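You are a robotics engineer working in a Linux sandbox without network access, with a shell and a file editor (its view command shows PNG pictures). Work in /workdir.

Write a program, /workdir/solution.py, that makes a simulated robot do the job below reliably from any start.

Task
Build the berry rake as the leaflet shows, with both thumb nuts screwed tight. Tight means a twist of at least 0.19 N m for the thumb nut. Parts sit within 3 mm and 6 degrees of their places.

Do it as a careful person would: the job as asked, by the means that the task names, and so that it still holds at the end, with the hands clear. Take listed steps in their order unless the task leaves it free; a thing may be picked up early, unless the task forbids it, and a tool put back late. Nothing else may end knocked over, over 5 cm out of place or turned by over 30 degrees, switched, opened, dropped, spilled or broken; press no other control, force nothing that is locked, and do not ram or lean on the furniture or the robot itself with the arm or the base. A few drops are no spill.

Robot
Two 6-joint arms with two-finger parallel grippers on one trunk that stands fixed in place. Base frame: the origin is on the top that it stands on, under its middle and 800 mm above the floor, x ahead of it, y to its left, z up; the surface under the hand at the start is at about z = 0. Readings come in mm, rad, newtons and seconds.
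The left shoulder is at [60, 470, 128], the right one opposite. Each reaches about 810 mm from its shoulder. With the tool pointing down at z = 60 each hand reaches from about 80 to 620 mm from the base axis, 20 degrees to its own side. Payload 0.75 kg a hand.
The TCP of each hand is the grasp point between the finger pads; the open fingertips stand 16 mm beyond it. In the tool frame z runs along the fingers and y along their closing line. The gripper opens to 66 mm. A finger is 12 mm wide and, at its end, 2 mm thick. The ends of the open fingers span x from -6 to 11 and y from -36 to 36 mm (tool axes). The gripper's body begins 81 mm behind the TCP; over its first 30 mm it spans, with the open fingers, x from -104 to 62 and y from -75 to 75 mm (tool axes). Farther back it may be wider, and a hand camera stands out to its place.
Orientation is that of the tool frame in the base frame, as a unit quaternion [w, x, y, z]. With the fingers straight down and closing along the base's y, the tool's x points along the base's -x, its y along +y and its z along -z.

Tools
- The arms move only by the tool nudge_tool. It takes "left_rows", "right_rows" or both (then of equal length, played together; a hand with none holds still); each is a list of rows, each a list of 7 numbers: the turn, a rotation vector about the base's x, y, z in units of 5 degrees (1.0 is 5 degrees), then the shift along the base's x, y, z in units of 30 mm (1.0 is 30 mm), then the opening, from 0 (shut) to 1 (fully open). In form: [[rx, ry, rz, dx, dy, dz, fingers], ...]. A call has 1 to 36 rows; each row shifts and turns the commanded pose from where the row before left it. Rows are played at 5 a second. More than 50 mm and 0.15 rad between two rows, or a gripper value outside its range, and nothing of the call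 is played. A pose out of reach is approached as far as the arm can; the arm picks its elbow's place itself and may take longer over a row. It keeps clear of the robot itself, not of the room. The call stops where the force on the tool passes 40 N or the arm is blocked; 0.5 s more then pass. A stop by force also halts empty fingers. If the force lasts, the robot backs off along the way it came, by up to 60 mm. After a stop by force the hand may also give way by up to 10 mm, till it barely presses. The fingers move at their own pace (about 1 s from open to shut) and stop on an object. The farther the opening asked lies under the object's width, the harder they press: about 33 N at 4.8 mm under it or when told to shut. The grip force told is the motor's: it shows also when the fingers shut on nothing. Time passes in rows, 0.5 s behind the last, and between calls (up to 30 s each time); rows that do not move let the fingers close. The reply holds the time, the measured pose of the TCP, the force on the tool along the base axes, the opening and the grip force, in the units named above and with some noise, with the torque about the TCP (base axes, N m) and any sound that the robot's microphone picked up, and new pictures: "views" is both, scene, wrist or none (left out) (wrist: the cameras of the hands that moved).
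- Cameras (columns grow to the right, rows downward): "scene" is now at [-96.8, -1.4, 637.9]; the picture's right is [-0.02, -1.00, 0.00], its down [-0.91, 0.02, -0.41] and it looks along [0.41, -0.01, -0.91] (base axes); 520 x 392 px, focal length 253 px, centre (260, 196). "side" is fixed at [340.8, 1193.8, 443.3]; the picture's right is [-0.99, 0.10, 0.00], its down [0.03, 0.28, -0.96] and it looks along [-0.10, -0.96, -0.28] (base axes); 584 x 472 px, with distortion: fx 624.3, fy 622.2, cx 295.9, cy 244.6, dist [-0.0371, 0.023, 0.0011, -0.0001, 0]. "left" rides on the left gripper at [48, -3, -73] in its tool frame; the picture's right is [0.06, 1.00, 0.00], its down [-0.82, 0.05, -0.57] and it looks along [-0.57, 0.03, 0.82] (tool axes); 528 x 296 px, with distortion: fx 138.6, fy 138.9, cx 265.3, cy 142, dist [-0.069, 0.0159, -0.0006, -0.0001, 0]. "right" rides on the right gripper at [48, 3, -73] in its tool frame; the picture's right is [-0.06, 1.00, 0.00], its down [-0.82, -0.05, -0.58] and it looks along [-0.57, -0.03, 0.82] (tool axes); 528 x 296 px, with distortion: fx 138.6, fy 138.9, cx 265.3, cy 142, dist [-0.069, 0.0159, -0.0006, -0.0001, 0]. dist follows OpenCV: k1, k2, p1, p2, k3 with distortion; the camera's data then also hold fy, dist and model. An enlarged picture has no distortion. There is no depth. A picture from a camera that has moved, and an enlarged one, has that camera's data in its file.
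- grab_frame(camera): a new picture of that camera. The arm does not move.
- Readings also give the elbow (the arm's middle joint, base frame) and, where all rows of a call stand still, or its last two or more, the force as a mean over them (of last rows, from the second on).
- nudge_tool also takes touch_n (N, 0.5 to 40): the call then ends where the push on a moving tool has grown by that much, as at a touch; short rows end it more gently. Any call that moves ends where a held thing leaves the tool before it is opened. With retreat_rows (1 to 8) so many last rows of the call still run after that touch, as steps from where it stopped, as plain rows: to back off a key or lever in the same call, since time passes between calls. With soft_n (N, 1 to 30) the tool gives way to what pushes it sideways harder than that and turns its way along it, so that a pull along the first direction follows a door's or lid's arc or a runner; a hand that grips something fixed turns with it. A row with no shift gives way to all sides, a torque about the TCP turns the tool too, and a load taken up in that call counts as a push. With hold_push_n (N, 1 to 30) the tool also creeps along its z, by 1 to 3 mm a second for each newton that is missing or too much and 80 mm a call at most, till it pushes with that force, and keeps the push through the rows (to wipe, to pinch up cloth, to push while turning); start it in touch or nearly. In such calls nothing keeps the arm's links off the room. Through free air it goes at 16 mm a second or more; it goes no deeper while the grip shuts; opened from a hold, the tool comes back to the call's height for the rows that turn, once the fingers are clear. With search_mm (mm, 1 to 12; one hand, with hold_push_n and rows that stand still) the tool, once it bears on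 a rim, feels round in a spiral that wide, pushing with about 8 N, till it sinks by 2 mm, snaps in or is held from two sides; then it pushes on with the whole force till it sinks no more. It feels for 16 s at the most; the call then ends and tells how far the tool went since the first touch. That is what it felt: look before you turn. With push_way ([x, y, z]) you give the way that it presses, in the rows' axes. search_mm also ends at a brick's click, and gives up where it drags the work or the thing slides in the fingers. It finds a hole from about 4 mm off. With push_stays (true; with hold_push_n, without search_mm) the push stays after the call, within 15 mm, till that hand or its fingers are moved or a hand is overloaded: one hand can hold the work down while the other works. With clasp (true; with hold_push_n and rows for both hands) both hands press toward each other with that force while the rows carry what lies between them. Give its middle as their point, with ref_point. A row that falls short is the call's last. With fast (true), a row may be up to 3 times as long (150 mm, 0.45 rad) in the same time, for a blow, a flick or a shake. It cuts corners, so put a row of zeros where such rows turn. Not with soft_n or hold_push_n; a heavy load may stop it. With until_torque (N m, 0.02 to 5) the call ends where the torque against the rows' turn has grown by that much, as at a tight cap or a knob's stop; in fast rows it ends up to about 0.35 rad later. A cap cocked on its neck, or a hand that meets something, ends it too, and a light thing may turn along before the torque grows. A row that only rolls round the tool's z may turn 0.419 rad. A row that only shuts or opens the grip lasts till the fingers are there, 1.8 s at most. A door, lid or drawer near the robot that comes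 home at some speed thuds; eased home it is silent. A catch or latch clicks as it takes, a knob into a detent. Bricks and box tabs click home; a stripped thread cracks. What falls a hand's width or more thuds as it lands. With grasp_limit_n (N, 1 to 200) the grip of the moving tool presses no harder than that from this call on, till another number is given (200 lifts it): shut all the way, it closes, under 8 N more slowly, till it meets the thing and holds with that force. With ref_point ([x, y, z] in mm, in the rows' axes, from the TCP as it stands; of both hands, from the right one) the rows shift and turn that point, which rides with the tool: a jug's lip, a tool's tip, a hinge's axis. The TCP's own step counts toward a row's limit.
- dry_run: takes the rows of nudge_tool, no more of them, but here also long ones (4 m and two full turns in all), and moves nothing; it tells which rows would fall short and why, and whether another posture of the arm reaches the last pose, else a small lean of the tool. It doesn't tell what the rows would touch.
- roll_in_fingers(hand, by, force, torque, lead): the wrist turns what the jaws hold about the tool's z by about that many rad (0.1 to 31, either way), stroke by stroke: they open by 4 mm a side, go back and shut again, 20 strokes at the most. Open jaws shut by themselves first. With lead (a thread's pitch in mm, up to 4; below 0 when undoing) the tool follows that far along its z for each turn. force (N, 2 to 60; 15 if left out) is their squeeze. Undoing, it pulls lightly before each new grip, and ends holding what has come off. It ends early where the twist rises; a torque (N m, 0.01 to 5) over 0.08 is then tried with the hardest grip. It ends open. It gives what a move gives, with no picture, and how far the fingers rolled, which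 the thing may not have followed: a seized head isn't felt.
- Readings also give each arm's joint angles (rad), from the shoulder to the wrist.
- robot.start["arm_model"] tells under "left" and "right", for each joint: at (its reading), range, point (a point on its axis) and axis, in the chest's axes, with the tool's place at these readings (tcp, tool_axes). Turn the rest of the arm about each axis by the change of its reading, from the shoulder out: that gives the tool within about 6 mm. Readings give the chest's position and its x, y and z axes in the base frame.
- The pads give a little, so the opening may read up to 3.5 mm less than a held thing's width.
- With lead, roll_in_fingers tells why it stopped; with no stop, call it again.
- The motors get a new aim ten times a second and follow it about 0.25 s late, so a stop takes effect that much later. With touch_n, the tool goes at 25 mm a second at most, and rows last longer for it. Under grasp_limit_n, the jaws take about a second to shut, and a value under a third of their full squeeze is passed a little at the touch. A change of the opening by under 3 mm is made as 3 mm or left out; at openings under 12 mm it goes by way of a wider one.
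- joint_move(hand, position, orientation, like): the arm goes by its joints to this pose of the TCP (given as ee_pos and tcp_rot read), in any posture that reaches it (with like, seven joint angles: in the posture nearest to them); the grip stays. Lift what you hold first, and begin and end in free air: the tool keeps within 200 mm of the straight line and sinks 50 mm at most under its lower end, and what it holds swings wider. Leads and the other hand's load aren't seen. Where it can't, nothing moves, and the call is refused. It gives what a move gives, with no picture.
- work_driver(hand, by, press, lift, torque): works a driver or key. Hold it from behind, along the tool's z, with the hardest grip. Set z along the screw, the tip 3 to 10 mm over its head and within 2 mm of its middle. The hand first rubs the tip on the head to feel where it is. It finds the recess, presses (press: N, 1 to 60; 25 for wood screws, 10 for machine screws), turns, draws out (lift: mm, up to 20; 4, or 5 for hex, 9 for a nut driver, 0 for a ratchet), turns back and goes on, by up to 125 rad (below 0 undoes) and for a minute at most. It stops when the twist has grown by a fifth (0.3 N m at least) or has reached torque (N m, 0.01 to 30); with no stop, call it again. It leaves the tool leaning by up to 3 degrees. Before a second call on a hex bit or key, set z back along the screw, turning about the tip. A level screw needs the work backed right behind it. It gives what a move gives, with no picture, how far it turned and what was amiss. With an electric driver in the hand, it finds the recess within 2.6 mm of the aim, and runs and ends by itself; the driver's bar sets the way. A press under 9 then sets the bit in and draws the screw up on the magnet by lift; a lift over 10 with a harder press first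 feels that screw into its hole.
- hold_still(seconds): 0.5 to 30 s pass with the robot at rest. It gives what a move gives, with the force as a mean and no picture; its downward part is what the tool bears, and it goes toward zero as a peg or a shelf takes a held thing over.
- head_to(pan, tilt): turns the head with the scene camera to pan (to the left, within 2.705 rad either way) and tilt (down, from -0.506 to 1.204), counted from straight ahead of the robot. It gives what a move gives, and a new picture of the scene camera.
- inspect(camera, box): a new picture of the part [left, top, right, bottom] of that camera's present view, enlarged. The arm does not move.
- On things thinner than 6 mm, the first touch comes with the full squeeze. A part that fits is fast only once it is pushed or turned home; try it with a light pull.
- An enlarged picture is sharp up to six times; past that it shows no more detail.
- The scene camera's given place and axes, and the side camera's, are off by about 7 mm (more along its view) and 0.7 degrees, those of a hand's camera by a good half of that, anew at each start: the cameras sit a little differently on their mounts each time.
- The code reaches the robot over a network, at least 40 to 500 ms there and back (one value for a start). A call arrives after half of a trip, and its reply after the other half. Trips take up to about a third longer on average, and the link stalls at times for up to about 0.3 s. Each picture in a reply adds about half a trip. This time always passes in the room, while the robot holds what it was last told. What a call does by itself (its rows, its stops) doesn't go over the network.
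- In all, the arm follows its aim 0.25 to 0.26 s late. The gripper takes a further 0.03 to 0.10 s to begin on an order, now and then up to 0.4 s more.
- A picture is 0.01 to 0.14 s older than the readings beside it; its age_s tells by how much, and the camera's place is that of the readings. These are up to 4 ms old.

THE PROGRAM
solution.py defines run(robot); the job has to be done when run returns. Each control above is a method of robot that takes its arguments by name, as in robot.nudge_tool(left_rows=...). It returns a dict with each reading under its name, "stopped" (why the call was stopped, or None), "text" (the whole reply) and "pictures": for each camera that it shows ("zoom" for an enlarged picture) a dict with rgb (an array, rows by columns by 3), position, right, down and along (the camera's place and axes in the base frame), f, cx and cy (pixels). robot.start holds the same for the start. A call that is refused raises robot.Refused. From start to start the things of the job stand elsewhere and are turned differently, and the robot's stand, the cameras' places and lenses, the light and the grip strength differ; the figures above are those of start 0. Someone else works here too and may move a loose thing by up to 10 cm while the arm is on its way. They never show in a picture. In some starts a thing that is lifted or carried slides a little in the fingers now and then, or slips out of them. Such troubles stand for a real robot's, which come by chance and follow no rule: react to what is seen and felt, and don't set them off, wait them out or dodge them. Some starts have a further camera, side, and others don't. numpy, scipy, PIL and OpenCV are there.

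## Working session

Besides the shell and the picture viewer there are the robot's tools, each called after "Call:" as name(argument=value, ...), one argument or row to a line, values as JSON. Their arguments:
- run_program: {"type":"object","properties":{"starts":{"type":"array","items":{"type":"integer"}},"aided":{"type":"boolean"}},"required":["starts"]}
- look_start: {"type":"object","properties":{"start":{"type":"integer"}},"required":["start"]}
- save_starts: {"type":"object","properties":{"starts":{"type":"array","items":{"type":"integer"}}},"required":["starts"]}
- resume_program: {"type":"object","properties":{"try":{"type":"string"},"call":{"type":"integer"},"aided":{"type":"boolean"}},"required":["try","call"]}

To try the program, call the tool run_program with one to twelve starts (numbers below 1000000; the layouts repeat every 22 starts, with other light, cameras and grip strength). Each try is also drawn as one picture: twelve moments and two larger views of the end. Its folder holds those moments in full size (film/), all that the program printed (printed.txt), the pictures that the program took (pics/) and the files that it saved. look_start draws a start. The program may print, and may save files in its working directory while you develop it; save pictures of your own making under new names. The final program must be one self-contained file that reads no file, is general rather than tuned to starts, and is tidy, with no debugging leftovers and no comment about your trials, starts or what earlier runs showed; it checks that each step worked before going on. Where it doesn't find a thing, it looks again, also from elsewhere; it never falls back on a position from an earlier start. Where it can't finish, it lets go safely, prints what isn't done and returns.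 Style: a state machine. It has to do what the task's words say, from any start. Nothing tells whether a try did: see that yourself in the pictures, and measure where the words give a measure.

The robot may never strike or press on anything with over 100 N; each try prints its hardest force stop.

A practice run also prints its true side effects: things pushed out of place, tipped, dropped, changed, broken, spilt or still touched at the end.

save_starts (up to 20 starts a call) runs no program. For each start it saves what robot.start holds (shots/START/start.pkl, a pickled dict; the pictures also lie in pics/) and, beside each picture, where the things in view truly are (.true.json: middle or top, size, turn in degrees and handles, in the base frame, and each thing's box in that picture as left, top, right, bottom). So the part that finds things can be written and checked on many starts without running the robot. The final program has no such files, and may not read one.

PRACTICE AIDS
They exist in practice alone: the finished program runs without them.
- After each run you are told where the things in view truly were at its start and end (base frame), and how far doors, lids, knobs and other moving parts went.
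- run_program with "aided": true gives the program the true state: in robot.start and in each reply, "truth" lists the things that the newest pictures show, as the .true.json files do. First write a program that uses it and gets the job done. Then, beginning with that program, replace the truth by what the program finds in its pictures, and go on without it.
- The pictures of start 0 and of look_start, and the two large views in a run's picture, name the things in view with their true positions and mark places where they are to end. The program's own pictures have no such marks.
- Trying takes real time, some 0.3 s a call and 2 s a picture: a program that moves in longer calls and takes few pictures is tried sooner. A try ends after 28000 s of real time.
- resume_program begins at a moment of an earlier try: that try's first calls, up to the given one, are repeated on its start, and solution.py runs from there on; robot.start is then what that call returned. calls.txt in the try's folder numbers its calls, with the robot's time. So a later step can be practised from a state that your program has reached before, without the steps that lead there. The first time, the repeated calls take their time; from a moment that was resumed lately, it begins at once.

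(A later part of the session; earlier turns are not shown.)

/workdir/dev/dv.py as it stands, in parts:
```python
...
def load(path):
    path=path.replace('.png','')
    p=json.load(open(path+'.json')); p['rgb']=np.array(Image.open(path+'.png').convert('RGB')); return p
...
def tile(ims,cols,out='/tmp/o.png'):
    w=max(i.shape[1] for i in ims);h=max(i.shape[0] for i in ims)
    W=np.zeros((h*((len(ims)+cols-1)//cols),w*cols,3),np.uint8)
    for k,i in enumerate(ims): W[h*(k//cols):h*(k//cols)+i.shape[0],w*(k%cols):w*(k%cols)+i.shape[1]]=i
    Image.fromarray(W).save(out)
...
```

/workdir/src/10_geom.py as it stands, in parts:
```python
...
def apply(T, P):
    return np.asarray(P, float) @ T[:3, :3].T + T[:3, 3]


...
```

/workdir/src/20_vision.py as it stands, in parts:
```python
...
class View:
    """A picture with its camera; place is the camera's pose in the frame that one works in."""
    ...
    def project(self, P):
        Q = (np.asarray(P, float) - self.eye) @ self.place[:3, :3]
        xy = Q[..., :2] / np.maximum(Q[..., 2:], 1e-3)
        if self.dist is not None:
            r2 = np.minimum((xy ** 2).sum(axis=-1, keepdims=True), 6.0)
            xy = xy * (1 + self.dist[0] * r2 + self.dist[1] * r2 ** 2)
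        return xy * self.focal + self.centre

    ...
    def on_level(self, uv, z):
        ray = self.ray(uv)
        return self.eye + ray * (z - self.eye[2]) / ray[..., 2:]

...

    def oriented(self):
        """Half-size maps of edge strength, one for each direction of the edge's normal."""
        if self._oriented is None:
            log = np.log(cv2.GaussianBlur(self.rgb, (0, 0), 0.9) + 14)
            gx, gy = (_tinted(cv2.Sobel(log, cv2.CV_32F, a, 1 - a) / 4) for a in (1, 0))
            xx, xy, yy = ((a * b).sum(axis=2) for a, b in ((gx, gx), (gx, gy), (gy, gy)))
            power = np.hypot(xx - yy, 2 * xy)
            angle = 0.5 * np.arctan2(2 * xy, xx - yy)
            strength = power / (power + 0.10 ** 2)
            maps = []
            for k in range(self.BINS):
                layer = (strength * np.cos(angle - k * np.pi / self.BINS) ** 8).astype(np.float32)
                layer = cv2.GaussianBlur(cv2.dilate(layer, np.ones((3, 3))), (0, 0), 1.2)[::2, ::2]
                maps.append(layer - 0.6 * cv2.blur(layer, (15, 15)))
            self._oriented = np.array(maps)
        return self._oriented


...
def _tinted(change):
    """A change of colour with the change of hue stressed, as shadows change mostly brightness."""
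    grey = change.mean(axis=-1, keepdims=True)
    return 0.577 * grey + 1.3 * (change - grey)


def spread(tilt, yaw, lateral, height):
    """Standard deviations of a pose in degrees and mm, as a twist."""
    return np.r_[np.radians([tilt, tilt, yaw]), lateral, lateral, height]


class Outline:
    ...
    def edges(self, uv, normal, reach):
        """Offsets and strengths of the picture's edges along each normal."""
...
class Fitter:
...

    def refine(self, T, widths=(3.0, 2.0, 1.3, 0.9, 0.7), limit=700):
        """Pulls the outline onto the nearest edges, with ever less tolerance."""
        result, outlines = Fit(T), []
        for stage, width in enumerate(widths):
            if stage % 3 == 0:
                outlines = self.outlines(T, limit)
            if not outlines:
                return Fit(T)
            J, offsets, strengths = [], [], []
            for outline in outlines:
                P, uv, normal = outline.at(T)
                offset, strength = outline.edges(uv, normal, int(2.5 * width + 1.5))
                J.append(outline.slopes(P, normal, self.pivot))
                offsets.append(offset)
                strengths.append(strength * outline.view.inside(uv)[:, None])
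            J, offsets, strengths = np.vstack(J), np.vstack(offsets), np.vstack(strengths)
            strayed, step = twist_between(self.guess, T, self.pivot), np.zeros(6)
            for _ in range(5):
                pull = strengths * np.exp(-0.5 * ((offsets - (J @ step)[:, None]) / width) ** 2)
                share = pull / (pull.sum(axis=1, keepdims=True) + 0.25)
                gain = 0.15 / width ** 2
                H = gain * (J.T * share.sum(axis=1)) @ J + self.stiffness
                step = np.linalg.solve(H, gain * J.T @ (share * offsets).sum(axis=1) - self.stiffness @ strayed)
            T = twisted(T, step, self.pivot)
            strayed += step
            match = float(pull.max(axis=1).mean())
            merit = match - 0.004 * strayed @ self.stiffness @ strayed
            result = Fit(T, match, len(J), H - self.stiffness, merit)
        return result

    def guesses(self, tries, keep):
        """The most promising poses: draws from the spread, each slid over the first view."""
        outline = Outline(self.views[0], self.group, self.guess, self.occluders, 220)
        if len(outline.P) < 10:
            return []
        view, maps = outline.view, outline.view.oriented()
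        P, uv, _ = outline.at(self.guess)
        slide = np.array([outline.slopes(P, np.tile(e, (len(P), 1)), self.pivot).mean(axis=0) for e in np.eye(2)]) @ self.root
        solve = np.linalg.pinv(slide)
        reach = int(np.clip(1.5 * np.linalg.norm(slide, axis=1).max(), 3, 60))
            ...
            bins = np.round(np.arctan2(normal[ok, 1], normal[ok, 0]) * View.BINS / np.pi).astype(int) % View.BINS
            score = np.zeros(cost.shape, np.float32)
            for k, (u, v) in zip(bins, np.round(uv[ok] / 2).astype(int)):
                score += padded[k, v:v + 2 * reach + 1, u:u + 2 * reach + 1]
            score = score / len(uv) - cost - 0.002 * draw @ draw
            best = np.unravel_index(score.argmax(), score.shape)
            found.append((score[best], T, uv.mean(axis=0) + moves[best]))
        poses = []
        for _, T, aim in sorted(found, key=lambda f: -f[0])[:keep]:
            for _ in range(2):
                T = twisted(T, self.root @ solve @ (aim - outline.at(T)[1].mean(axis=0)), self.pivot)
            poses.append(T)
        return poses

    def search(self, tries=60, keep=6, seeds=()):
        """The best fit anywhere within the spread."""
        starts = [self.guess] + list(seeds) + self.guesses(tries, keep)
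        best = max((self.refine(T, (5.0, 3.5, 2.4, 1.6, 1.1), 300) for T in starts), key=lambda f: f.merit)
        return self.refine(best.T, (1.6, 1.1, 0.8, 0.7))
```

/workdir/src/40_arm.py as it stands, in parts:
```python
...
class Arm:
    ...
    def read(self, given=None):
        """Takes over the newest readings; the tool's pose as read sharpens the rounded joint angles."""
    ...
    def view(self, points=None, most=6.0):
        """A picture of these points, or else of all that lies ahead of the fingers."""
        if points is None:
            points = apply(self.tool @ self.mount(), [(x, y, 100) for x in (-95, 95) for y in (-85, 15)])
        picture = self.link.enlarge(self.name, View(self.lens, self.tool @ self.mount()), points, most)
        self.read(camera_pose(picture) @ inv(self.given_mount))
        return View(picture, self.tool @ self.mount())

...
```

Call:
run_program(
  starts=[5,9,12,6],
  aided=true,
)

```text
start 5: the program ran to its end; ended at 110 s after 61 calls; force stops 0; side effects: none; picture: runs/007_start5/film.png
truly, at the start (base frame, mm): steel comb middle [236.0, -4.0, 20.0], turned -10.0 degrees; red side middle [383.0, 85.0, 41.0], turned -90.0 degrees; red side middle [328.0, 85.0, 41.0], turned -90.0 degrees; blue gate middle [223.0, -305.0, 30.0], turned -90.0 degrees; top board middle [363.0, -327.0, 28.0], turned -90.0 degrees; rake handle middle [346.0, -455.0, 42.0], turned 0.0 degrees; thumb nut middle [174.0, 114.0, 11.0], turned 175.0 degrees; thumb nut middle [128.0, 72.0, 8.0], turned 140.0 degrees; rake body middle [331.0, -155.0, 62.0], turned -90.0 degrees; rake parts board middle [298.0, -155.0, 15.0], turned -90.0 degrees; berry rake leaflet middle [525.0, -255.0, 133.0], turned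 -90.0 degrees; pouch top middle [519.0, 243.0, 127.0]; mycorrhizae pouch middle [459.0, 278.0, 54.0], turned -121.0 degrees; worm castings sack middle [643.0, 129.0, 106.0], turned -125.0 degrees; sack top middle [704.0, 105.0, 332.0]; ball of twine middle [314.0, 433.0, 35.0], turned -94.0 degrees
truly, at the end (base frame, mm): steel comb middle [236.0, -4.0, 20.0], turned -10.0 degrees; red side middle [383.0, 85.0, 41.0], turned -90.0 degrees; red side middle [328.0, 85.0, 41.0], turned -90.0 degrees; blue gate middle [223.0, -305.0, 30.0], turned -90.0 degrees; top board middle [363.0, -327.0, 28.0], turned -90.0 degrees; rake handle middle [346.0, -455.0, 42.0], turned 0.0 degrees; thumb nut middle [174.0, 114.0, 11.0], turned 175.0 degrees; thumb nut middle [128.0, 72.0, 8.0], turned 140.0 degrees; rake body middle [331.0, -155.0, 62.0], turned -90.0 degrees; rake parts board middle [298.0, -155.0, 15.0], turned -90.0 degrees; berry rake leaflet middle [525.0, -255.0, 133.0], turned -90.0 degrees; potting scoop middle [222.0, 462.0, 21.0], turned -90.0 degrees; ball of twine middle [314.0, 433.0, 35.0], turned -94.0 degrees; small spray bottle middle [270.0, -585.0, 112.0], turned 110.0 degrees; small spray bottle trigger middle [280.0, -614.0, 180.0], turned to -0.0 degrees (shut 0.0, open 20.0); plant label middle [328.0, 535.0, 1.0], turned -90.0 degrees
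truly, parts that move: small spray bottle trigger turns from 0 (shut) to 20 (open) degrees: -0 at the start, -0 to -0 on the way, -0 at the end
fingers True [ 1.000e-03 -3.000e-03 -1.000e-03 -2.482e+00  4.956e+00 -4.180e+00]
(300, -175.0, 150, 0, 0) 0.59 627 [-1.24 -0.23 -0.6 ] [ 2.44 -2.96  0.37] sd [3.02 2.85 3.22] [14.2 14.3 12.8]
(330, -195.0, 150, 90, 0) 0.52 879 [ 0.3   0.01 -0.06] [-1.26  1.36  0.08] sd [0.55 0.56 0.28] [1.1 1.  0.7]
(340, -385.0, 130, 90, 0) 0.57 573 [ 0.03 -0.19  0.05] [ 1.31 -1.02  1.09] sd [0.31 0.31 0.27] [2.7 1.6 1.3]
(300, -285.0, 140, 180, 0) 0.59 829 [ 0.19  0.09 -0.05] [-0.35 -0.81  0.12] sd [0.33 0.31 0.26] [0.8 0.8 0.7]
(250, -195.0, 140, 0, 25) 0.61 719 [-0.03 -0.03 -0.15] [ 0.35 -0.14  0.31] sd [0.29 0.3  0.29] [0.8 0.8 0.7]
(330, -185.0, 140, -70, 0) 0.52 650 [0.01 0.18 0.04] [ 0.19 -0.26  0.3 ] sd [0.28 0.27 0.26] [0.7 0.7 0.6]
[-0.22  0.26 -0.13  0.71 -0.98 -0.89  0.06 -0.05 -0.02] [-3.2 -0.5  0.3] [ 0.32  0.09 -0.02] [-3.2  5.  -4.7]
  res [ 0.27 -0.12  0.12] [-0.79  0.17  0.18]
  res [-0.11 -0.04 -0.02] [-0.27  0.13  0.18]
  res [ 0.07 -0.04  0.03] [ 0.07 -0.43  0.16]
  res [ 0.08  0.07 -0.06] [ 0.07 -0.11 -0.04]
  res [-0.04  0.    0.02] [0.09 0.22 0.01]
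  res [-0.03  0.02  0.04] [-0.01  0.05 -0.14]
  res [-0.   -0.12 -0.04] [-0.11  0.17 -0.2 ]
(300, -155.0, 150, 90, 0) 1.22/0.3/3.4 2.01/-0.5/0.5 0.58/-0.0/0.2 0.67/0.8/0.3 1.39/0.7/0.3 0.08/0.3/0.3
(300, -155.0, 143, 90, 0) 2.58/-4.5/0.9 0.57/0.5/0.2 0.30/0.6/0.1 1.40/0.6/0.2 1.10/0.5/0.5 1.03/0.4/0.3 0.78/0.4/0.1 0.61/0.4/0.3
(301, -154.0, 140, 90, 0) 1.84/-2.6/0.1 0.35/-1.4/0.3 0.56/-0.1/0.4 0.28/-0.2/0.2 1.22/-0.2/0.2 1.05/-0.1/0.5 1.23/-0.1/0.2 0.34/-0.1/0.3
(250, -275.0, 140, 0, 0) 0.97/-3.3/1.7 0.47/-0.6/0.2 0.39/-0.2/0.2 1.58/-0.2/0.4 0.25/0.1/0.2 0.13/0.1/0.1 0.13/0.1/0.1 0.19/0.1/0.1
(250, -275.0, 135, 0, 0) 0.19/-4.9/0.1 0.38/-0.1/0.3 0.64/0.3/0.2 0.67/0.3/0.3 0.62/0.3/0.2 0.70/0.3/0.2 1.02/0.3/0.5 0.45/0.3/0.4

start 9: the program ran to its end; ended at 89 s after 63 calls; force stops 0; side effects: none; picture: runs/007_start9/film.png
truly, at the start (base frame, mm): steel comb middle [263.0, -55.0, 20.0], turned -90.0 degrees; red side middle [383.0, 35.0, 41.0], turned -90.0 degrees; red side middle [328.0, 35.0, 41.0], turned -90.0 degrees; blue gate middle [223.0, -355.0, 30.0], turned -90.0 degrees; top board middle [363.0, -377.0, 28.0], turned -90.0 degrees; rake handle middle [346.0, -505.0, 42.0], turned 0.0 degrees; thumb nut middle [169.0, 51.0, 13.0], turned -109.0 degrees; thumb nut middle [233.0, 167.0, 8.0], turned -20.0 degrees; measuring jug middle [475.0, 490.0, 73.0], turned 0.0 degrees; ball of twine middle [322.0, 367.0, 35.0], turned -90.0 degrees; plant label middle [328.0, 485.0, 1.0], turned -90.0 degrees; small spray bottle trigger middle [280.0, -664.0, 180.0], turned to -0.0 degrees (shut 0.0, open 20.0); berry rake leaflet middle [525.0, -305.0, 133.0], turned -90.0 degrees; small spray bottle middle [270.0, -635.0,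 112.0], turned 110.0 degrees; measuring spoon middle [510.0, 356.0, 4.0], turned -25.0 degrees; potting scoop middle [213.0, 382.0, 21.0], turned -94.0 degrees
truly, at the end (base frame, mm): steel comb middle [263.0, -55.0, 20.0], turned -90.0 degrees; red side middle [383.0, 35.0, 41.0], turned -90.0 degrees; red side middle [328.0, 35.0, 41.0], turned -90.0 degrees; blue gate middle [223.0, -355.0, 30.0], turned -90.0 degrees; top board middle [363.0, -377.0, 28.0], turned -90.0 degrees; rake handle middle [346.0, -505.0, 42.0], turned 0.0 degrees; thumb nut middle [169.0, 51.0, 13.0], turned -109.0 degrees; thumb nut middle [233.0, 167.0, 8.0], turned -20.0 degrees; rake body middle [330.0, -205.0, 62.0], turned -90.0 degrees; rake parts board middle [298.0, -205.0, 15.0], turned -90.0 degrees; potting scoop middle [213.0, 382.0, 21.0], turned -94.0 degrees; berry rake leaflet middle [525.0, -305.0, 133.0], turned -90.0 degrees; ball of twine middle [322.0, 367.0, 35.0], turned -90.0 degrees; small spray bottle middle [270.0, -635.0, 112.0], turned 110.0 degrees; plant label middle [328.0, 485.0, 1.0], turned -90.0 degrees; measuring jug middle [475.0, 490.0, 73.0], turned 0.0 degrees
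truly, parts that move: small spray bottle trigger turns from 0 (shut) to 20 (open) degrees: -0 at the start, -0 to -0 on the way, -0 at the end
fingers True [ 0.0000e+00  2.0000e-03 -1.0000e-03  8.1600e-01  1.4830e+00 -1.1273e+01]
(300, -225.0, 150, 0, 0) 0.61 648 [-0.4   2.11 -0.95] [ 0.26 -4.97  0.29] sd [2.93 2.91 3.24] [14.1 14.1 12. ]
(330, -245.0, 150, 90, 0) 0.62 860 [-0.15  0.27 -0.06] [-0.02  1.01  0.38] sd [0.47 0.55 0.28] [1.1 1.1 0.8]
(340, -435.0, 130, 90, 0) 0.64 595 [ 0.15 -0.05 -0.02] [-0.54 -0.34  0.29] sd [0.31 0.32 0.27] [2.6 1.9 0.9]
(300, -335.0, 140, 180, 0) 0.69 828 [ 0.18 -0.18 -0.05] [-0.51 -0.37  0.4 ] sd [0.32 0.31 0.26] [0.8 0.8 0.7]
(250, -245.0, 140, 0, 25) 0.66 715 [-0.17  0.01 -0.05] [ 0.   -0.15  0.1 ] sd [0.29 0.3  0.29] [0.8 0.8 0.7]
(330, -235.0, 140, -70, 0) 0.6 665 [ 0.07  0.02 -0.02] [ 0.33 -0.23 -0.13] sd [0.28 0.27 0.26] [0.7 0.7 0.6]
[ 0.44  0.36 -0.21 -1.33 -1.91 -0.21  0.13  0.07  0.08] [-7.3  0.2 -0.4] [-0.01  0.08 -0.07] [  0.9   1.2 -11.5]
  res [-0.03  0.06 -0.03] [-0.32 -0.04 -0.03]
  res [-0.07  0.17 -0.05] [0.32 0.08 0.24]
  res [ 0.11 -0.02  0.02] [-0.02 -0.25  0.01]
  res [-0.07 -0.06  0.  ] [-0.16 -0.06  0.08]
  res [-0.03  0.11  0.04] [ 0.18  0.1  -0.18]
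  res [0.09 0.03 0.01] [ 0.11  0.1  -0.09]
  res [-0.05 -0.02  0.01] [-0.2   0.16  0.11]
(300, -205.0, 150, 90, 0) 1.63/-1.6/3.2 2.95/-1.6/0.5 0.70/0.0/0.1 0.92/0.5/0.2 1.12/0.5/0.2 0.33/0.4/0.1 0.62/0.4/0.2 0.79/0.0/0.3
(300, -205.0, 143, 90, 0) 2.21/-2.5/0.9 1.89/-0.1/0.5 1.23/1.2/0.5 0.75/1.5/0.1 0.48/-1.5/0.3 0.74/-1.4/0.5 0.98/-0.4/0.4 1.14/1.1/0.5
(301, -204.0, 140, 90, 0) 0.21/-1.9/0.2 0.60/-1.3/0.1 0.33/0.3/0.2 0.33/0.3/0.2 0.27/0.3/0.1 0.20/0.3/0.1
(250, -325.0, 140, 0, 0) 1.98/-4.8/1.6 1.42/0.1/0.3 0.86/0.1/0.2 0.66/0.1/0.2 0.41/0.1/0.2 0.41/0.1/0.2 0.49/-0.0/0.2 0.66/0.2/0.2
(250, -325.0, 135, 0, 0) 1.47/-5.0/0.5 0.60/-1.6/0.1 0.47/1.0/0.6 0.29/1.0/0.5 1.23/-1.4/0.5 0.87/0.1/0.5 0.36/0.2/0.3 0.19/-0.5/0.2

start 12: the program ran to its end; ended at 92 s after 66 calls; force stops 0; side effects: none; picture: runs/007_start12/film.png
truly, at the start (base frame, mm): steel comb middle [139.0, -89.0, 14.0], turned -7.0 degrees; red side middle [383.0, -15.0, 41.0], turned -90.0 degrees; red side middle [328.0, -15.0, 41.0], turned -90.0 degrees; blue gate middle [223.0, -405.0, 30.0], turned -90.0 degrees; top board middle [363.0, -427.0, 28.0], turned -90.0 degrees; rake handle middle [346.0, -555.0, 42.0], turned 0.0 degrees; thumb nut middle [316.0, 110.0, 8.0], turned 120.0 degrees; thumb nut middle [282.0, 5.0, 21.0], turned 144.0 degrees; measuring jug middle [475.0, 440.0, 73.0], turned 0.0 degrees; plant label middle [328.0, 435.0, 1.0], turned -90.0 degrees; ball of twine middle [320.0, 302.0, 35.0], turned -90.0 degrees; dry leaf middle [426.0, 639.0, 2.0], turned -48.0 degrees; measuring spoon middle [510.0, 306.0, 4.0], turned -25.0 degrees; potting scoop middle [204.0, 309.0, 21.0], turned -78.0 degrees; mycorrhizae pouch middle [459.0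, 178.0, 54.0], turned -121.0 degrees; rake body middle [330.0, -255.0, 62.0], turned -90.0 degrees
truly, at the end (base frame, mm): steel comb middle [139.0, -89.0, 14.0], turned -7.0 degrees; red side middle [383.0, -15.0, 41.0], turned -90.0 degrees; red side middle [328.0, -15.0, 41.0], turned -90.0 degrees; blue gate middle [223.0, -405.0, 30.0], turned -90.0 degrees; top board middle [363.0, -427.0, 28.0], turned -90.0 degrees; rake handle middle [346.0, -555.0, 42.0], turned 0.0 degrees; thumb nut middle [316.0, 110.0, 8.0], turned 120.0 degrees; thumb nut middle [282.0, 5.0, 21.0], turned 144.0 degrees; rake body middle [330.0, -255.0, 62.0], turned -90.0 degrees; rake parts board middle [298.0, -255.0, 15.0], turned -90.0 degrees; potting scoop middle [204.0, 309.0, 21.0], turned -78.0 degrees; berry rake leaflet middle [525.0, -355.0, 133.0], turned -90.0 degrees; ball of twine middle [320.0, 302.0, 35.0], turned -90.0 degrees; small spray bottle middle [270.0, -685.0, 112.0], turned 110.0 degrees; plant label middle [328.0, 435.0, 1.0], turned -90.0 degrees; measuring jug middle [475.0, 440.0, 73.0], turned 0.0 degrees
fingers True [ 2.000e-03  1.000e-03 -1.000e-03 -4.680e-01  5.830e-01 -8.285e+00]
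(300, -275.0, 150, 0, 0) 0.62 646 [-0.06 -0.76 -4.75] [ 0.56  0.04 -1.44] sd [2.82 3.01 3.24] [14.1 13.9 11.4]
(330, -295.0, 150, 90, 0) 0.6 860 [-0.1   0.1   0.01] [-0.61  1.05  0.07] sd [0.47 0.54 0.28] [1.  1.  0.7]
(340, -485.0, 130, 90, 0) 0.6 575 [ 0.31 -0.2  -0.06] [ 0.92 -0.14  0.74] sd [0.32 0.32 0.27] [2.8 2.5 0.8]
(300, -385.0, 140, 180, 0) 0.72 829 [ 0.15 -0.35 -0.04] [-0.93 -0.18  0.45] sd [0.33 0.31 0.26] [0.8 0.8 0.7]
(250, -295.0, 140, 0, 25) 0.59 720 [-0.41  0.15 -0.06] [ 0.02 -0.26 -0.18] sd [0.29 0.3  0.29] [0.8 0.8 0.7]
(330, -285.0, 140, -70, 0) 0.66 681 [-0.   -0.14 -0.01] [ 0.26 -0.19 -0.24] sd [0.28 0.28 0.26] [0.7 0.7 0.6]
[ 0.02  0.46 -0.45  0.27  0.76 -4.7   0.17  0.23  0.19] [-0.2 -1.3 -0.3] [ 0.12  0.24 -0.05] [-0.8  0.2 -8.6]
  res [0.07 0.04 0.03] [-0.51 -0.03  0.02]
  res [-0.06  0.21  0.01] [ 0.2  -0.    0.25]
  res [ 0.14 -0.03 -0.  ] [ 0.19 -0.2   0.24]
  res [-0.16  0.01  0.04] [-0.24 -0.03 -0.33]
  res [0.   0.22 0.05] [ 0.36  0.03 -0.29]
  res [ 0.21 -0.05  0.02] [ 0.09  0.06 -0.04]
  res [0.   0.09 0.01] [-0.16  0.12  0.19]
(300, -255.0, 150, 90, 0) 2.21/-2.1/2.4 1.85/1.3/0.6 0.50/0.5/0.5 0.58/0.4/0.5 0.59/-0.5/0.5 1.42/-0.7/0.3 0.32/1.1/0.1 0.71/0.1/0.4
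(300, -255.0, 143, 90, 0) 0.47/-1.9/0.5 0.52/1.3/0.7 0.88/0.3/0.2 0.31/-0.8/0.2 1.61/0.3/0.8 0.51/0.3/0.3 0.40/-0.1/0.2 0.38/-0.6/0.3
(301, -254.0, 140, 90, 0) 0.54/-3.6/0.3 0.61/-2.0/0.3 1.77/1.4/1.1 1.90/-0.4/0.3 0.62/0.6/0.1 1.03/0.3/0.4 1.29/0.2/0.3 0.80/0.2/0.3
(250, -375.0, 140, 0, 0) 1.02/-3.6/1.2 0.94/0.5/0.4 1.42/-0.9/0.2 0.53/-0.6/0.5 0.78/0.7/0.2 0.54/0.8/0.2 1.19/0.1/0.5 0.56/-0.9/0.4
(250, -375.0, 135, 0, 0) 0.61/-4.6/0.4 0.53/-0.2/0.2 1.00/-0.2/0.2 1.11/0.1/0.5 0.60/0.1/0.1 0.65/0.1/0.2 0.21/0.1/0.3 0.21/0.1/0.3

start 6: the program ran to its end; ended at 86 s after 61 calls; force stops 0; side effects: none; picture: runs/007_start6/film.png
truly, at the start (base frame, mm): steel comb middle [150.0, 203.0, 12.0], turned -92.0 degrees; red side middle [383.0, 185.0, 41.0], turned -90.0 degrees; red side middle [328.0, 185.0, 41.0], turned -90.0 degrees; blue gate middle [223.0, -205.0, 30.0], turned -90.0 degrees; top board middle [363.0, -227.0, 28.0], turned -90.0 degrees; rake handle middle [346.0, -355.0, 42.0], turned 0.0 degrees; thumb nut middle [271.0, 293.0, 21.0], turned -51.0 degrees; thumb nut middle [278.0, 99.0, 21.0], turned 29.0 degrees; rake body middle [330.0, -55.0, 62.0], turned -90.0 degrees; rake parts board middle [298.0, -55.0, 15.0], turned -90.0 degrees; pouch top middle [519.0, 343.0, 127.0]; mycorrhizae pouch middle [459.0, 378.0, 54.0], turned -121.0 degrees; berry rake leaflet middle [525.0, -155.0, 133.0], turned -90.0 degrees; ball of twine middle [316.0, 525.0, 35.0], turned -93.0 degrees; worm castings sack middle [643.0, 229.0, 106.0], turned -125.0 degrees; sack top middle [704.0, 205.0, 332.0]
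truly, at the end (base frame, mm): steel comb middle [150.0, 203.0, 12.0], turned -92.0 degrees; red side middle [383.0, 185.0, 41.0], turned -90.0 degrees; red side middle [328.0, 185.0, 41.0], turned -90.0 degrees; blue gate middle [223.0, -205.0, 30.0], turned -90.0 degrees; top board middle [363.0, -227.0, 28.0], turned -90.0 degrees; rake handle middle [346.0, -355.0, 42.0], turned 0.0 degrees; thumb nut middle [271.0, 293.0, 21.0], turned -51.0 degrees; thumb nut middle [278.0, 99.0, 21.0], turned 29.0 degrees; rake body middle [330.0, -55.0, 62.0], turned -90.0 degrees; rake parts board middle [298.0, -55.0, 15.0], turned -90.0 degrees; berry rake leaflet middle [525.0, -155.0, 133.0], turned -90.0 degrees; small spray bottle middle [270.0, -485.0, 112.0], turned 110.0 degrees; ball of twine middle [316.0, 525.0, 35.0], turned -93.0 degrees; potting scoop middle [209.0, 598.0, 21.0], turned -92.0 degrees; mycorrhizae pouch middle [459.0, 378.0, 54.0], turned -121.0 degrees; pouch top middle [519.0, 343.0, 127.0]
fingers True [ 1.000e-03 -1.000e-03 -1.000e-03 -1.021e+00  4.011e+00 -9.359e+00]
(300, -75.0, 150, 0, 0) 0.61 666 [ 0.46 -1.26  2.35] [0.39 4.88 0.17] sd [3.13 2.76 3.19] [14.6 14.2 14.6]
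(330, -95.0, 150, 90, 0) 0.59 879 [-0.23 -0.37 -0.04] [-1.04  0.86 -0.27] sd [0.49 0.56 0.28] [1.  1.  0.7]
(340, -285.0, 130, 90, 0) 0.68 600 [-0.1  -0.21  0.04] [-1.14 -0.5   1.29] sd [0.31 0.31 0.27] [3.  0.8 1.6]
(300, -185.0, 140, 180, 0) 0.67 823 [-0.01 -0.14 -0.04] [-0.46 -0.07  0.3 ] sd [0.32 0.31 0.26] [0.8 0.8 0.7]
(250, -95.0, 140, 0, 25) 0.64 726 [ 0.1   0.05 -0.03] [ 0.03 -0.4  -0.13] sd [0.29 0.3  0.29] [0.8 0.8 0.7]
(330, -85.0, 140, -70, 0) 0.62 656 [-0.07 -0.03  0.04] [ 0.25 -0.3  -0.16] sd [0.28 0.27 0.26] [0.7 0.7 0.6]
[-0.23  0.    0.31  1.21  1.15  1.97  0.22  0.02  0.01] [ 5.3 -1.8 -0.4] [-0.12 -0.08 -0.03] [-0.9  3.3 -9.7]
  res [-0.03  0.25 -0.05] [-0.5  -0.12 -0.04]
  res [ 0.04 -0.22 -0.03] [-0.55  0.03 -0.08]
  res [ 0.03 -0.02  0.01] [ 0.03 -0.39  0.1 ]
  res [ 0.05  0.08 -0.04] [ 0.16 -0.03 -0.08]
  res [0.   0.06 0.03] [ 0.13 -0.06 -0.2 ]
  res [-0.06 -0.03  0.03] [0.06 0.15 0.08]
  res [ 0.06  0.02 -0.03] [-0.17  0.16  0.11]
(300, -55.0, 150, 90, 0) 2.40/-0.0/4.0 1.61/0.7/0.6 1.30/-1.0/0.6 2.89/1.2/0.9 1.43/1.0/0.7 0.54/0.3/0.5 1.52/0.5/0.8 0.87/0.3/0.4
(300, -55.0, 143, 90, 0) 2.32/-4.4/0.7 1.93/1.4/0.2 1.19/1.2/0.7 1.31/-0.9/0.3 0.81/-1.0/0.4 1.47/-0.9/0.8 0.30/-0.8/0.5 1.79/-0.4/0.8
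(301, -54.0, 140, 90, 0) 2.80/-2.4/0.2 1.14/-1.8/0.8 1.17/-0.5/0.4 0.81/1.8/0.2 1.18/0.7/0.4 0.96/-1.1/0.4 0.98/-0.5/0.5 0.50/-0.5/0.3
(250, -175.0, 140, 0, 0) 2.22/-9.7/2.3 1.77/0.1/0.3 1.01/0.3/0.1 0.25/0.4/0.3 0.18/0.3/0.2
(250, -175.0, 135, 0, 0) 0.18/-4.7/0.2 0.42/0.2/0.7 1.69/-1.0/0.4 2.33/0.4/0.7 1.02/0.3/0.2 0.91/0.3/0.4 0.52/0.3/0.2 0.71/-0.0/0.2
```

```bash
cd /workdir && ls runs/007_start5 runs/007_start5/pics | head -50 && cat > /tmp/a.py <<'E'
exec(open('/workdir/dev/dv.py').read())
ims=[]
for s in (5,9,12,6):
    pics,ts=pickle.load(open(f'/workdir/runs/007_start{s}/survey.pkl','rb'))
    ims+=[p['rgb'][:,:,:3] for p in pics[:3]]
tile(ims,3)
print(ts[0])
E
python3 /tmp/a.py
```

```text
runs/007_start5:
calls.txt
film
film.png
pics
printed.txt
solution.py
survey.pkl

runs/007_start5/pics:
000_left.json
000_left.png
000_right.json
000_right.png
000_scene.json
000_scene.png
000_side.json
000_side.png
005_scene.json
005_scene.png
006_zoom.json
006_zoom.png
007_zoom.json
007_zoom.png
008_zoom.json
008_zoom.png
009_zoom.json
009_zoom.png
010_zoom.json
010_zoom.png
011_zoom.json
011_zoom.png
014_zoom.json
014_zoom.png
016_zoom.json
016_zoom.png
019_zoom.json
019_zoom.png
022_zoom.json
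022_zoom.png
025_zoom.json
025_zoom.png
027_zoom.json
027_zoom.png
{'name': 'steel comb', 'centre': [150.0, 203.0, 12.0], 'size': [106.0, 92.0, 14.0], 'yaw': -92.0, 'tilt': 12, 'foot_top_z': [-5.0, 30.0]}
```

View /tmp/o.png

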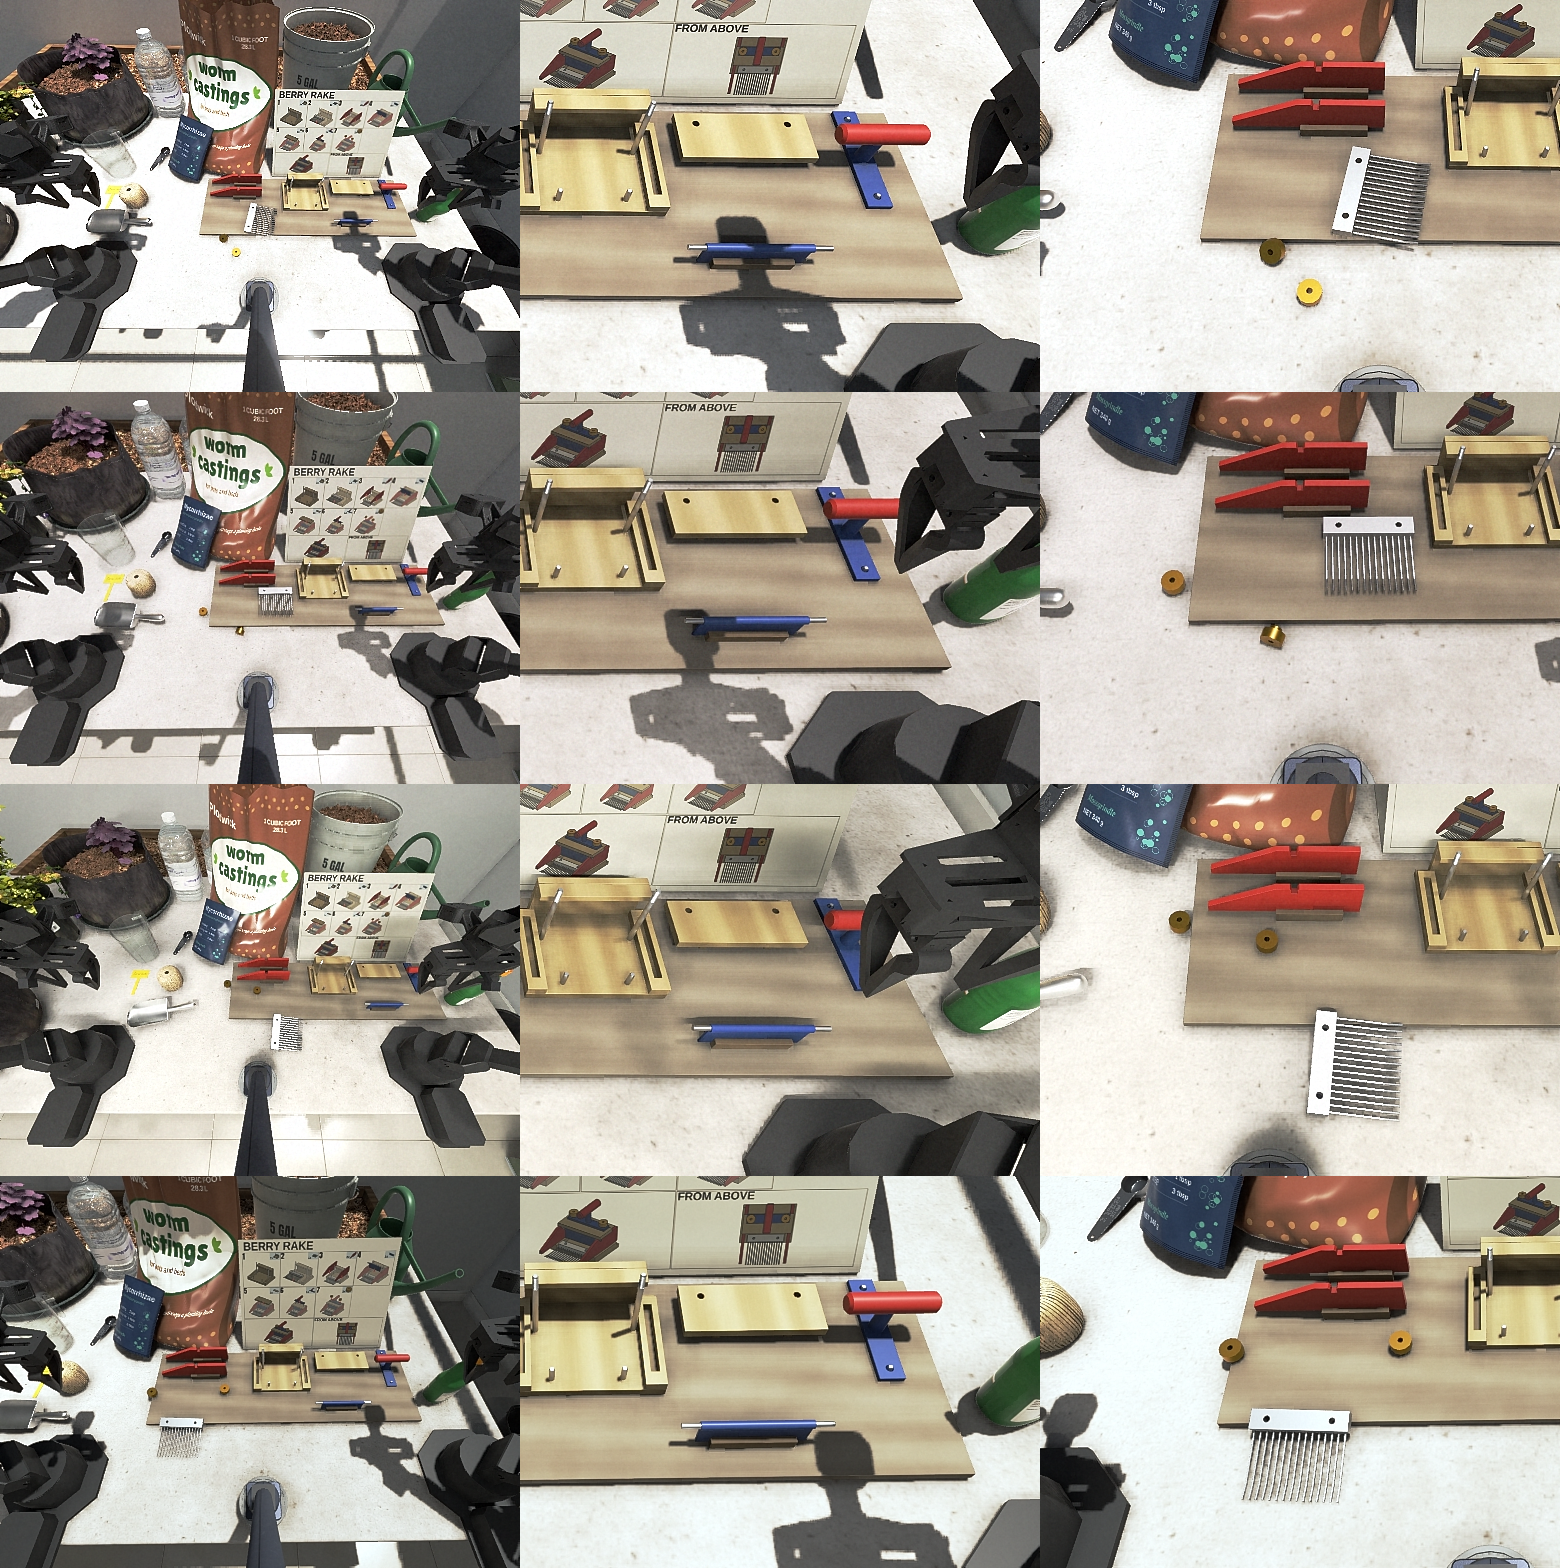

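```bash
cd /workdir && cat > /tmp/a.py <<'E'
exec(open('/workdir/dev/dv.py').read())
ims=[]
for s in (5,9,12,6):
    pics,ts=pickle.load(open(f'/workdir/runs/007_start{s}/survey.pkl','rb'))
    ims+=[p['rgb'][46:346,110:410,:3] for p in pics[3:6]]
    v=View(pics[0]); print(v.eye, v.on_level(np.array([[258,297],[240,297],[258,279.]]),0))
tile(ims,6)
E
python3 /tmp/a.py
```

```text
[-85.9  -0.  647.9] [[-7.45  4.23  0.  ]
 [-7.47 54.65  0.  ]
 [40.27  4.43  0.  ]]
[-85.9   0.1 647.9] [[14.07  4.16  0.  ]
 [14.01 51.37  0.  ]
 [59.51  4.38  0.  ]]
[-86.    0.  647.9] [[-6.87  4.18  0.  ]
 [-6.86 54.43  0.  ]
 [40.73  4.35  0.  ]]
[-86.    0.1 647.9] [[48.97  3.7   0.  ]
 [48.94 45.65  0.  ]
 [90.44  3.85  0.  ]]
```

View /tmp/o.png

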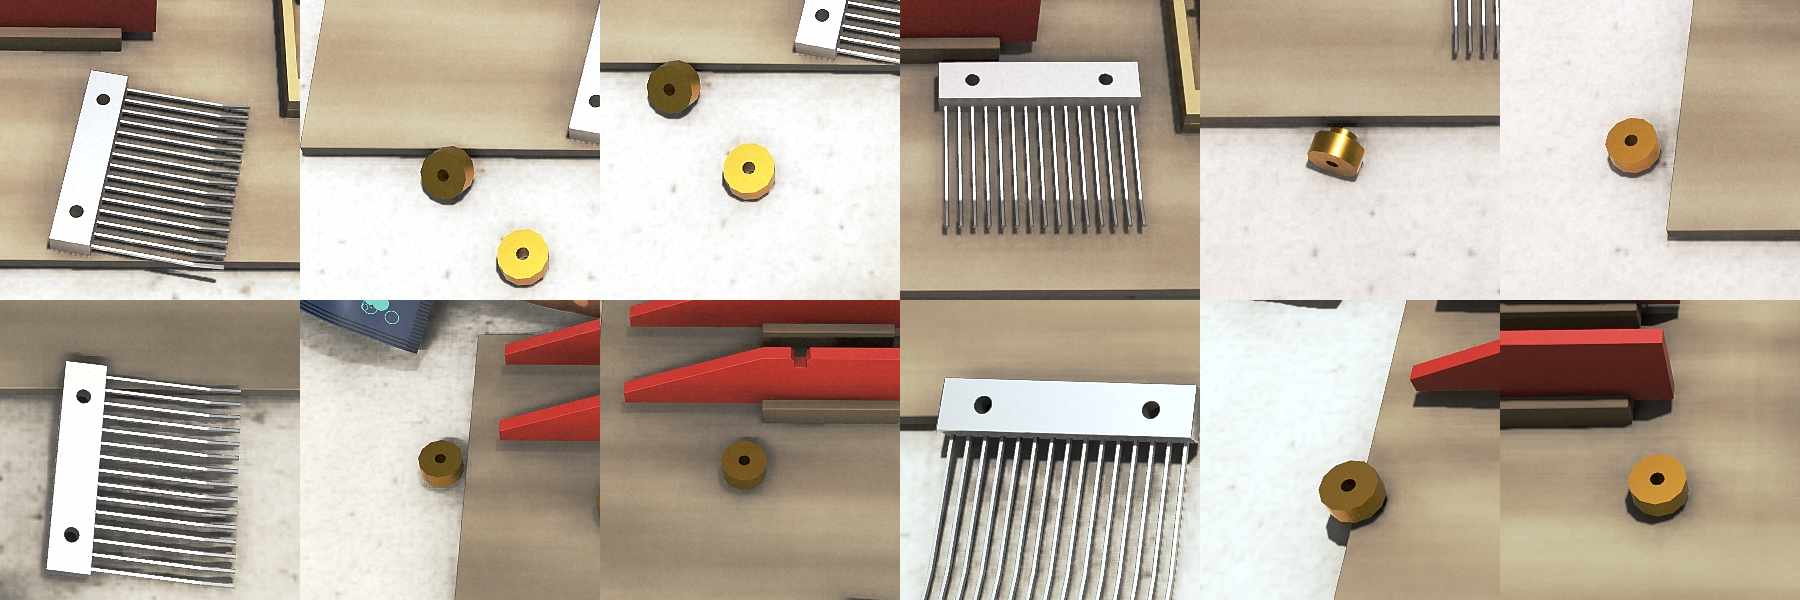

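```bash
cd /workdir && python3 - <<'E'
import re
p='src/20_vision.py'; s=open(p).read()
s=s.replace('''        """The most promising poses: draws from the spread, each slid over the first view."""''','''        """The most promising poses with their scores: draws from the spread, each slid over the first view."""''')
s=s.replace('''        for _, T, aim in sorted(found''','''        for score, T, aim in sorted(found''')
s=s.replace('''            poses.append(T)
        return poses''','''            poses.append((score, T))
        return poses''')
s=s.replace('''    def search(self, tries=60, keep=6, seeds=()):
        """The best fit anywhere within the spread."""
        starts = [self.guess] + list(seeds) + self.guesses(tries, keep)
        best = max((self.refine(T, (5.0, 3.5, 2.4, 1.6, 1.1), 300) for T in starts), key=lambda f: f.merit)
        return self.refine(best.T, (1.6, 1.1, 0.8, 0.7))''','''    def rough(self, T):
        return self.refine(T, (5.0, 3.5, 2.4, 1.6, 1.1), 300)

    def search(self, tries=60, keep=6):
        """The best fit anywhere within the spread."""
        starts = [self.guess] + [T for _, T in self.guesses(tries, keep)]
        return self.refine(max(map(self.rough, starts), key=lambda f: f.merit).T)''')
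s=s.replace("def refine(self, T, widths=(3.0, 2.0, 1.3, 0.9, 0.7), limit=700):","def refine(self, T, widths=(1.6, 1.1, 0.8, 0.7), limit=700):")
s=s.replace('''    def oriented(self):
        """Half-size maps of edge strength, one for each direction of the edge's normal."""
        if self._oriented is None:
            log = np.log(cv2.GaussianBlur(self.rgb, (0, 0), 0.9) + 14)
            gx, gy = (_tinted(cv2.Sobel(log, cv2.CV_32F, a, 1 - a) / 4) for a in (1, 0))
            xx, xy, yy = ((a * b).sum(axis=2) for a, b in ((gx, gx), (gx, gy), (gy, gy)))
            power = np.hypot(xx - yy, 2 * xy)
            angle = 0.5 * np.arctan2(2 * xy, xx - yy)
            strength = power / (power + 0.10 ** 2)
            maps = []
''','''    def scale(self, point):
        """Pixels to the millimetre at a point."""
        return self.focal[0] / np.linalg.norm(point - self.eye)

    def silhouette(self, shape, T, grow=0):
        mask = np.zeros((self.height, self.width), np.uint8)
        for solid in shape.rough:
            P = apply(T, solid.points)
            if ((P - self.eye) @ self.place[:3, 2]).min() > 5:
                cv2.fillConvexPoly(mask, cv2.convexHull(self.project(P).round().astype(np.int32)), 1)
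        return cv2.dilate(mask, np.ones((2 * grow + 1,) * 2)) > 0

    def gradients(self):
        """For each pixel: how clear an edge it lies on, and the direction of that edge's normal."""
        log = np.log(cv2.GaussianBlur(self.rgb, (0, 0), 0.9) + 14)
        gx, gy = (_tinted(cv2.Sobel(log, cv2.CV_32F, a, 1 - a) / 4) for a in (1, 0))
        xx, xy, yy = ((a * b).sum(axis=2) for a, b in ((gx, gx), (gx, gy), (gy, gy)))
        power = np.hypot(xx - yy, 2 * xy)
        return power / (power + 0.10 ** 2), 0.5 * np.arctan2(2 * xy, xx - yy)

    def likeness(self, material):
        """Which pixels look like this material; steel is told by the tines' close, parallel edges."""
        if material == 'steel':
            strength, angle = self.gradients()
            window = 36 * self.scale(self.on_level(self.centre, 0))
            grain = [cv2.GaussianBlur(strength * wave(2 * angle), (0, 0), window / 3) for wave in (np.cos, np.sin)]
            return np.hypot(*grain) > 0.3
        r, g, b = np.moveaxis(np.log(cv2.GaussianBlur(self.rgb, (0, 0), 0.8) + 10), 2, 0)
        return {'red': r - np.maximum(g, b) - np.abs(g - b) > 0.5,
                'blue': b - np.maximum(r, g) > 0.35,
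                'wood': (g - b > 0.38) & (r - g < 0.3) & (r - g > -0.05),
                'brass': (g - b > 0.65) & (r - g < 0.6) & (r - g > -0.05)}[material]

    def oriented(self):
        """Half-size maps of edge strength, one for each direction of the edge's normal."""
        if self._oriented is None:
            strength, angle = self.gradients()
            maps = []
''')
open(p,'w').write(s)
E
cat > /tmp/a.py <<'E'
exec(open('/workdir/dev/dv.py').read())
ims=[]
for s in (5,9,12,6):
    pics,ts=pickle.load(open(f'/workdir/runs/007_start{s}/survey.pkl','rb'))
    for p in pics[:3]:
        v=View(p); im=(v.rgb.mean(axis=2,keepdims=True)*0.4*np.ones(3)).astype(np.uint8)
        for m,c in (('steel',(0,200,200)),('red',(255,0,0)),('blue',(0,0,255)),('wood',(0,200,0)),('brass',(255,255,0))):
            im[v.likeness(m)]=c
        ims.append(cv2.resize(im,None,fx=.75,fy=.75,interpolation=cv2.INTER_AREA))
tile(ims,3)
E
python3 /tmp/a.py
```

```text
(no output)
```

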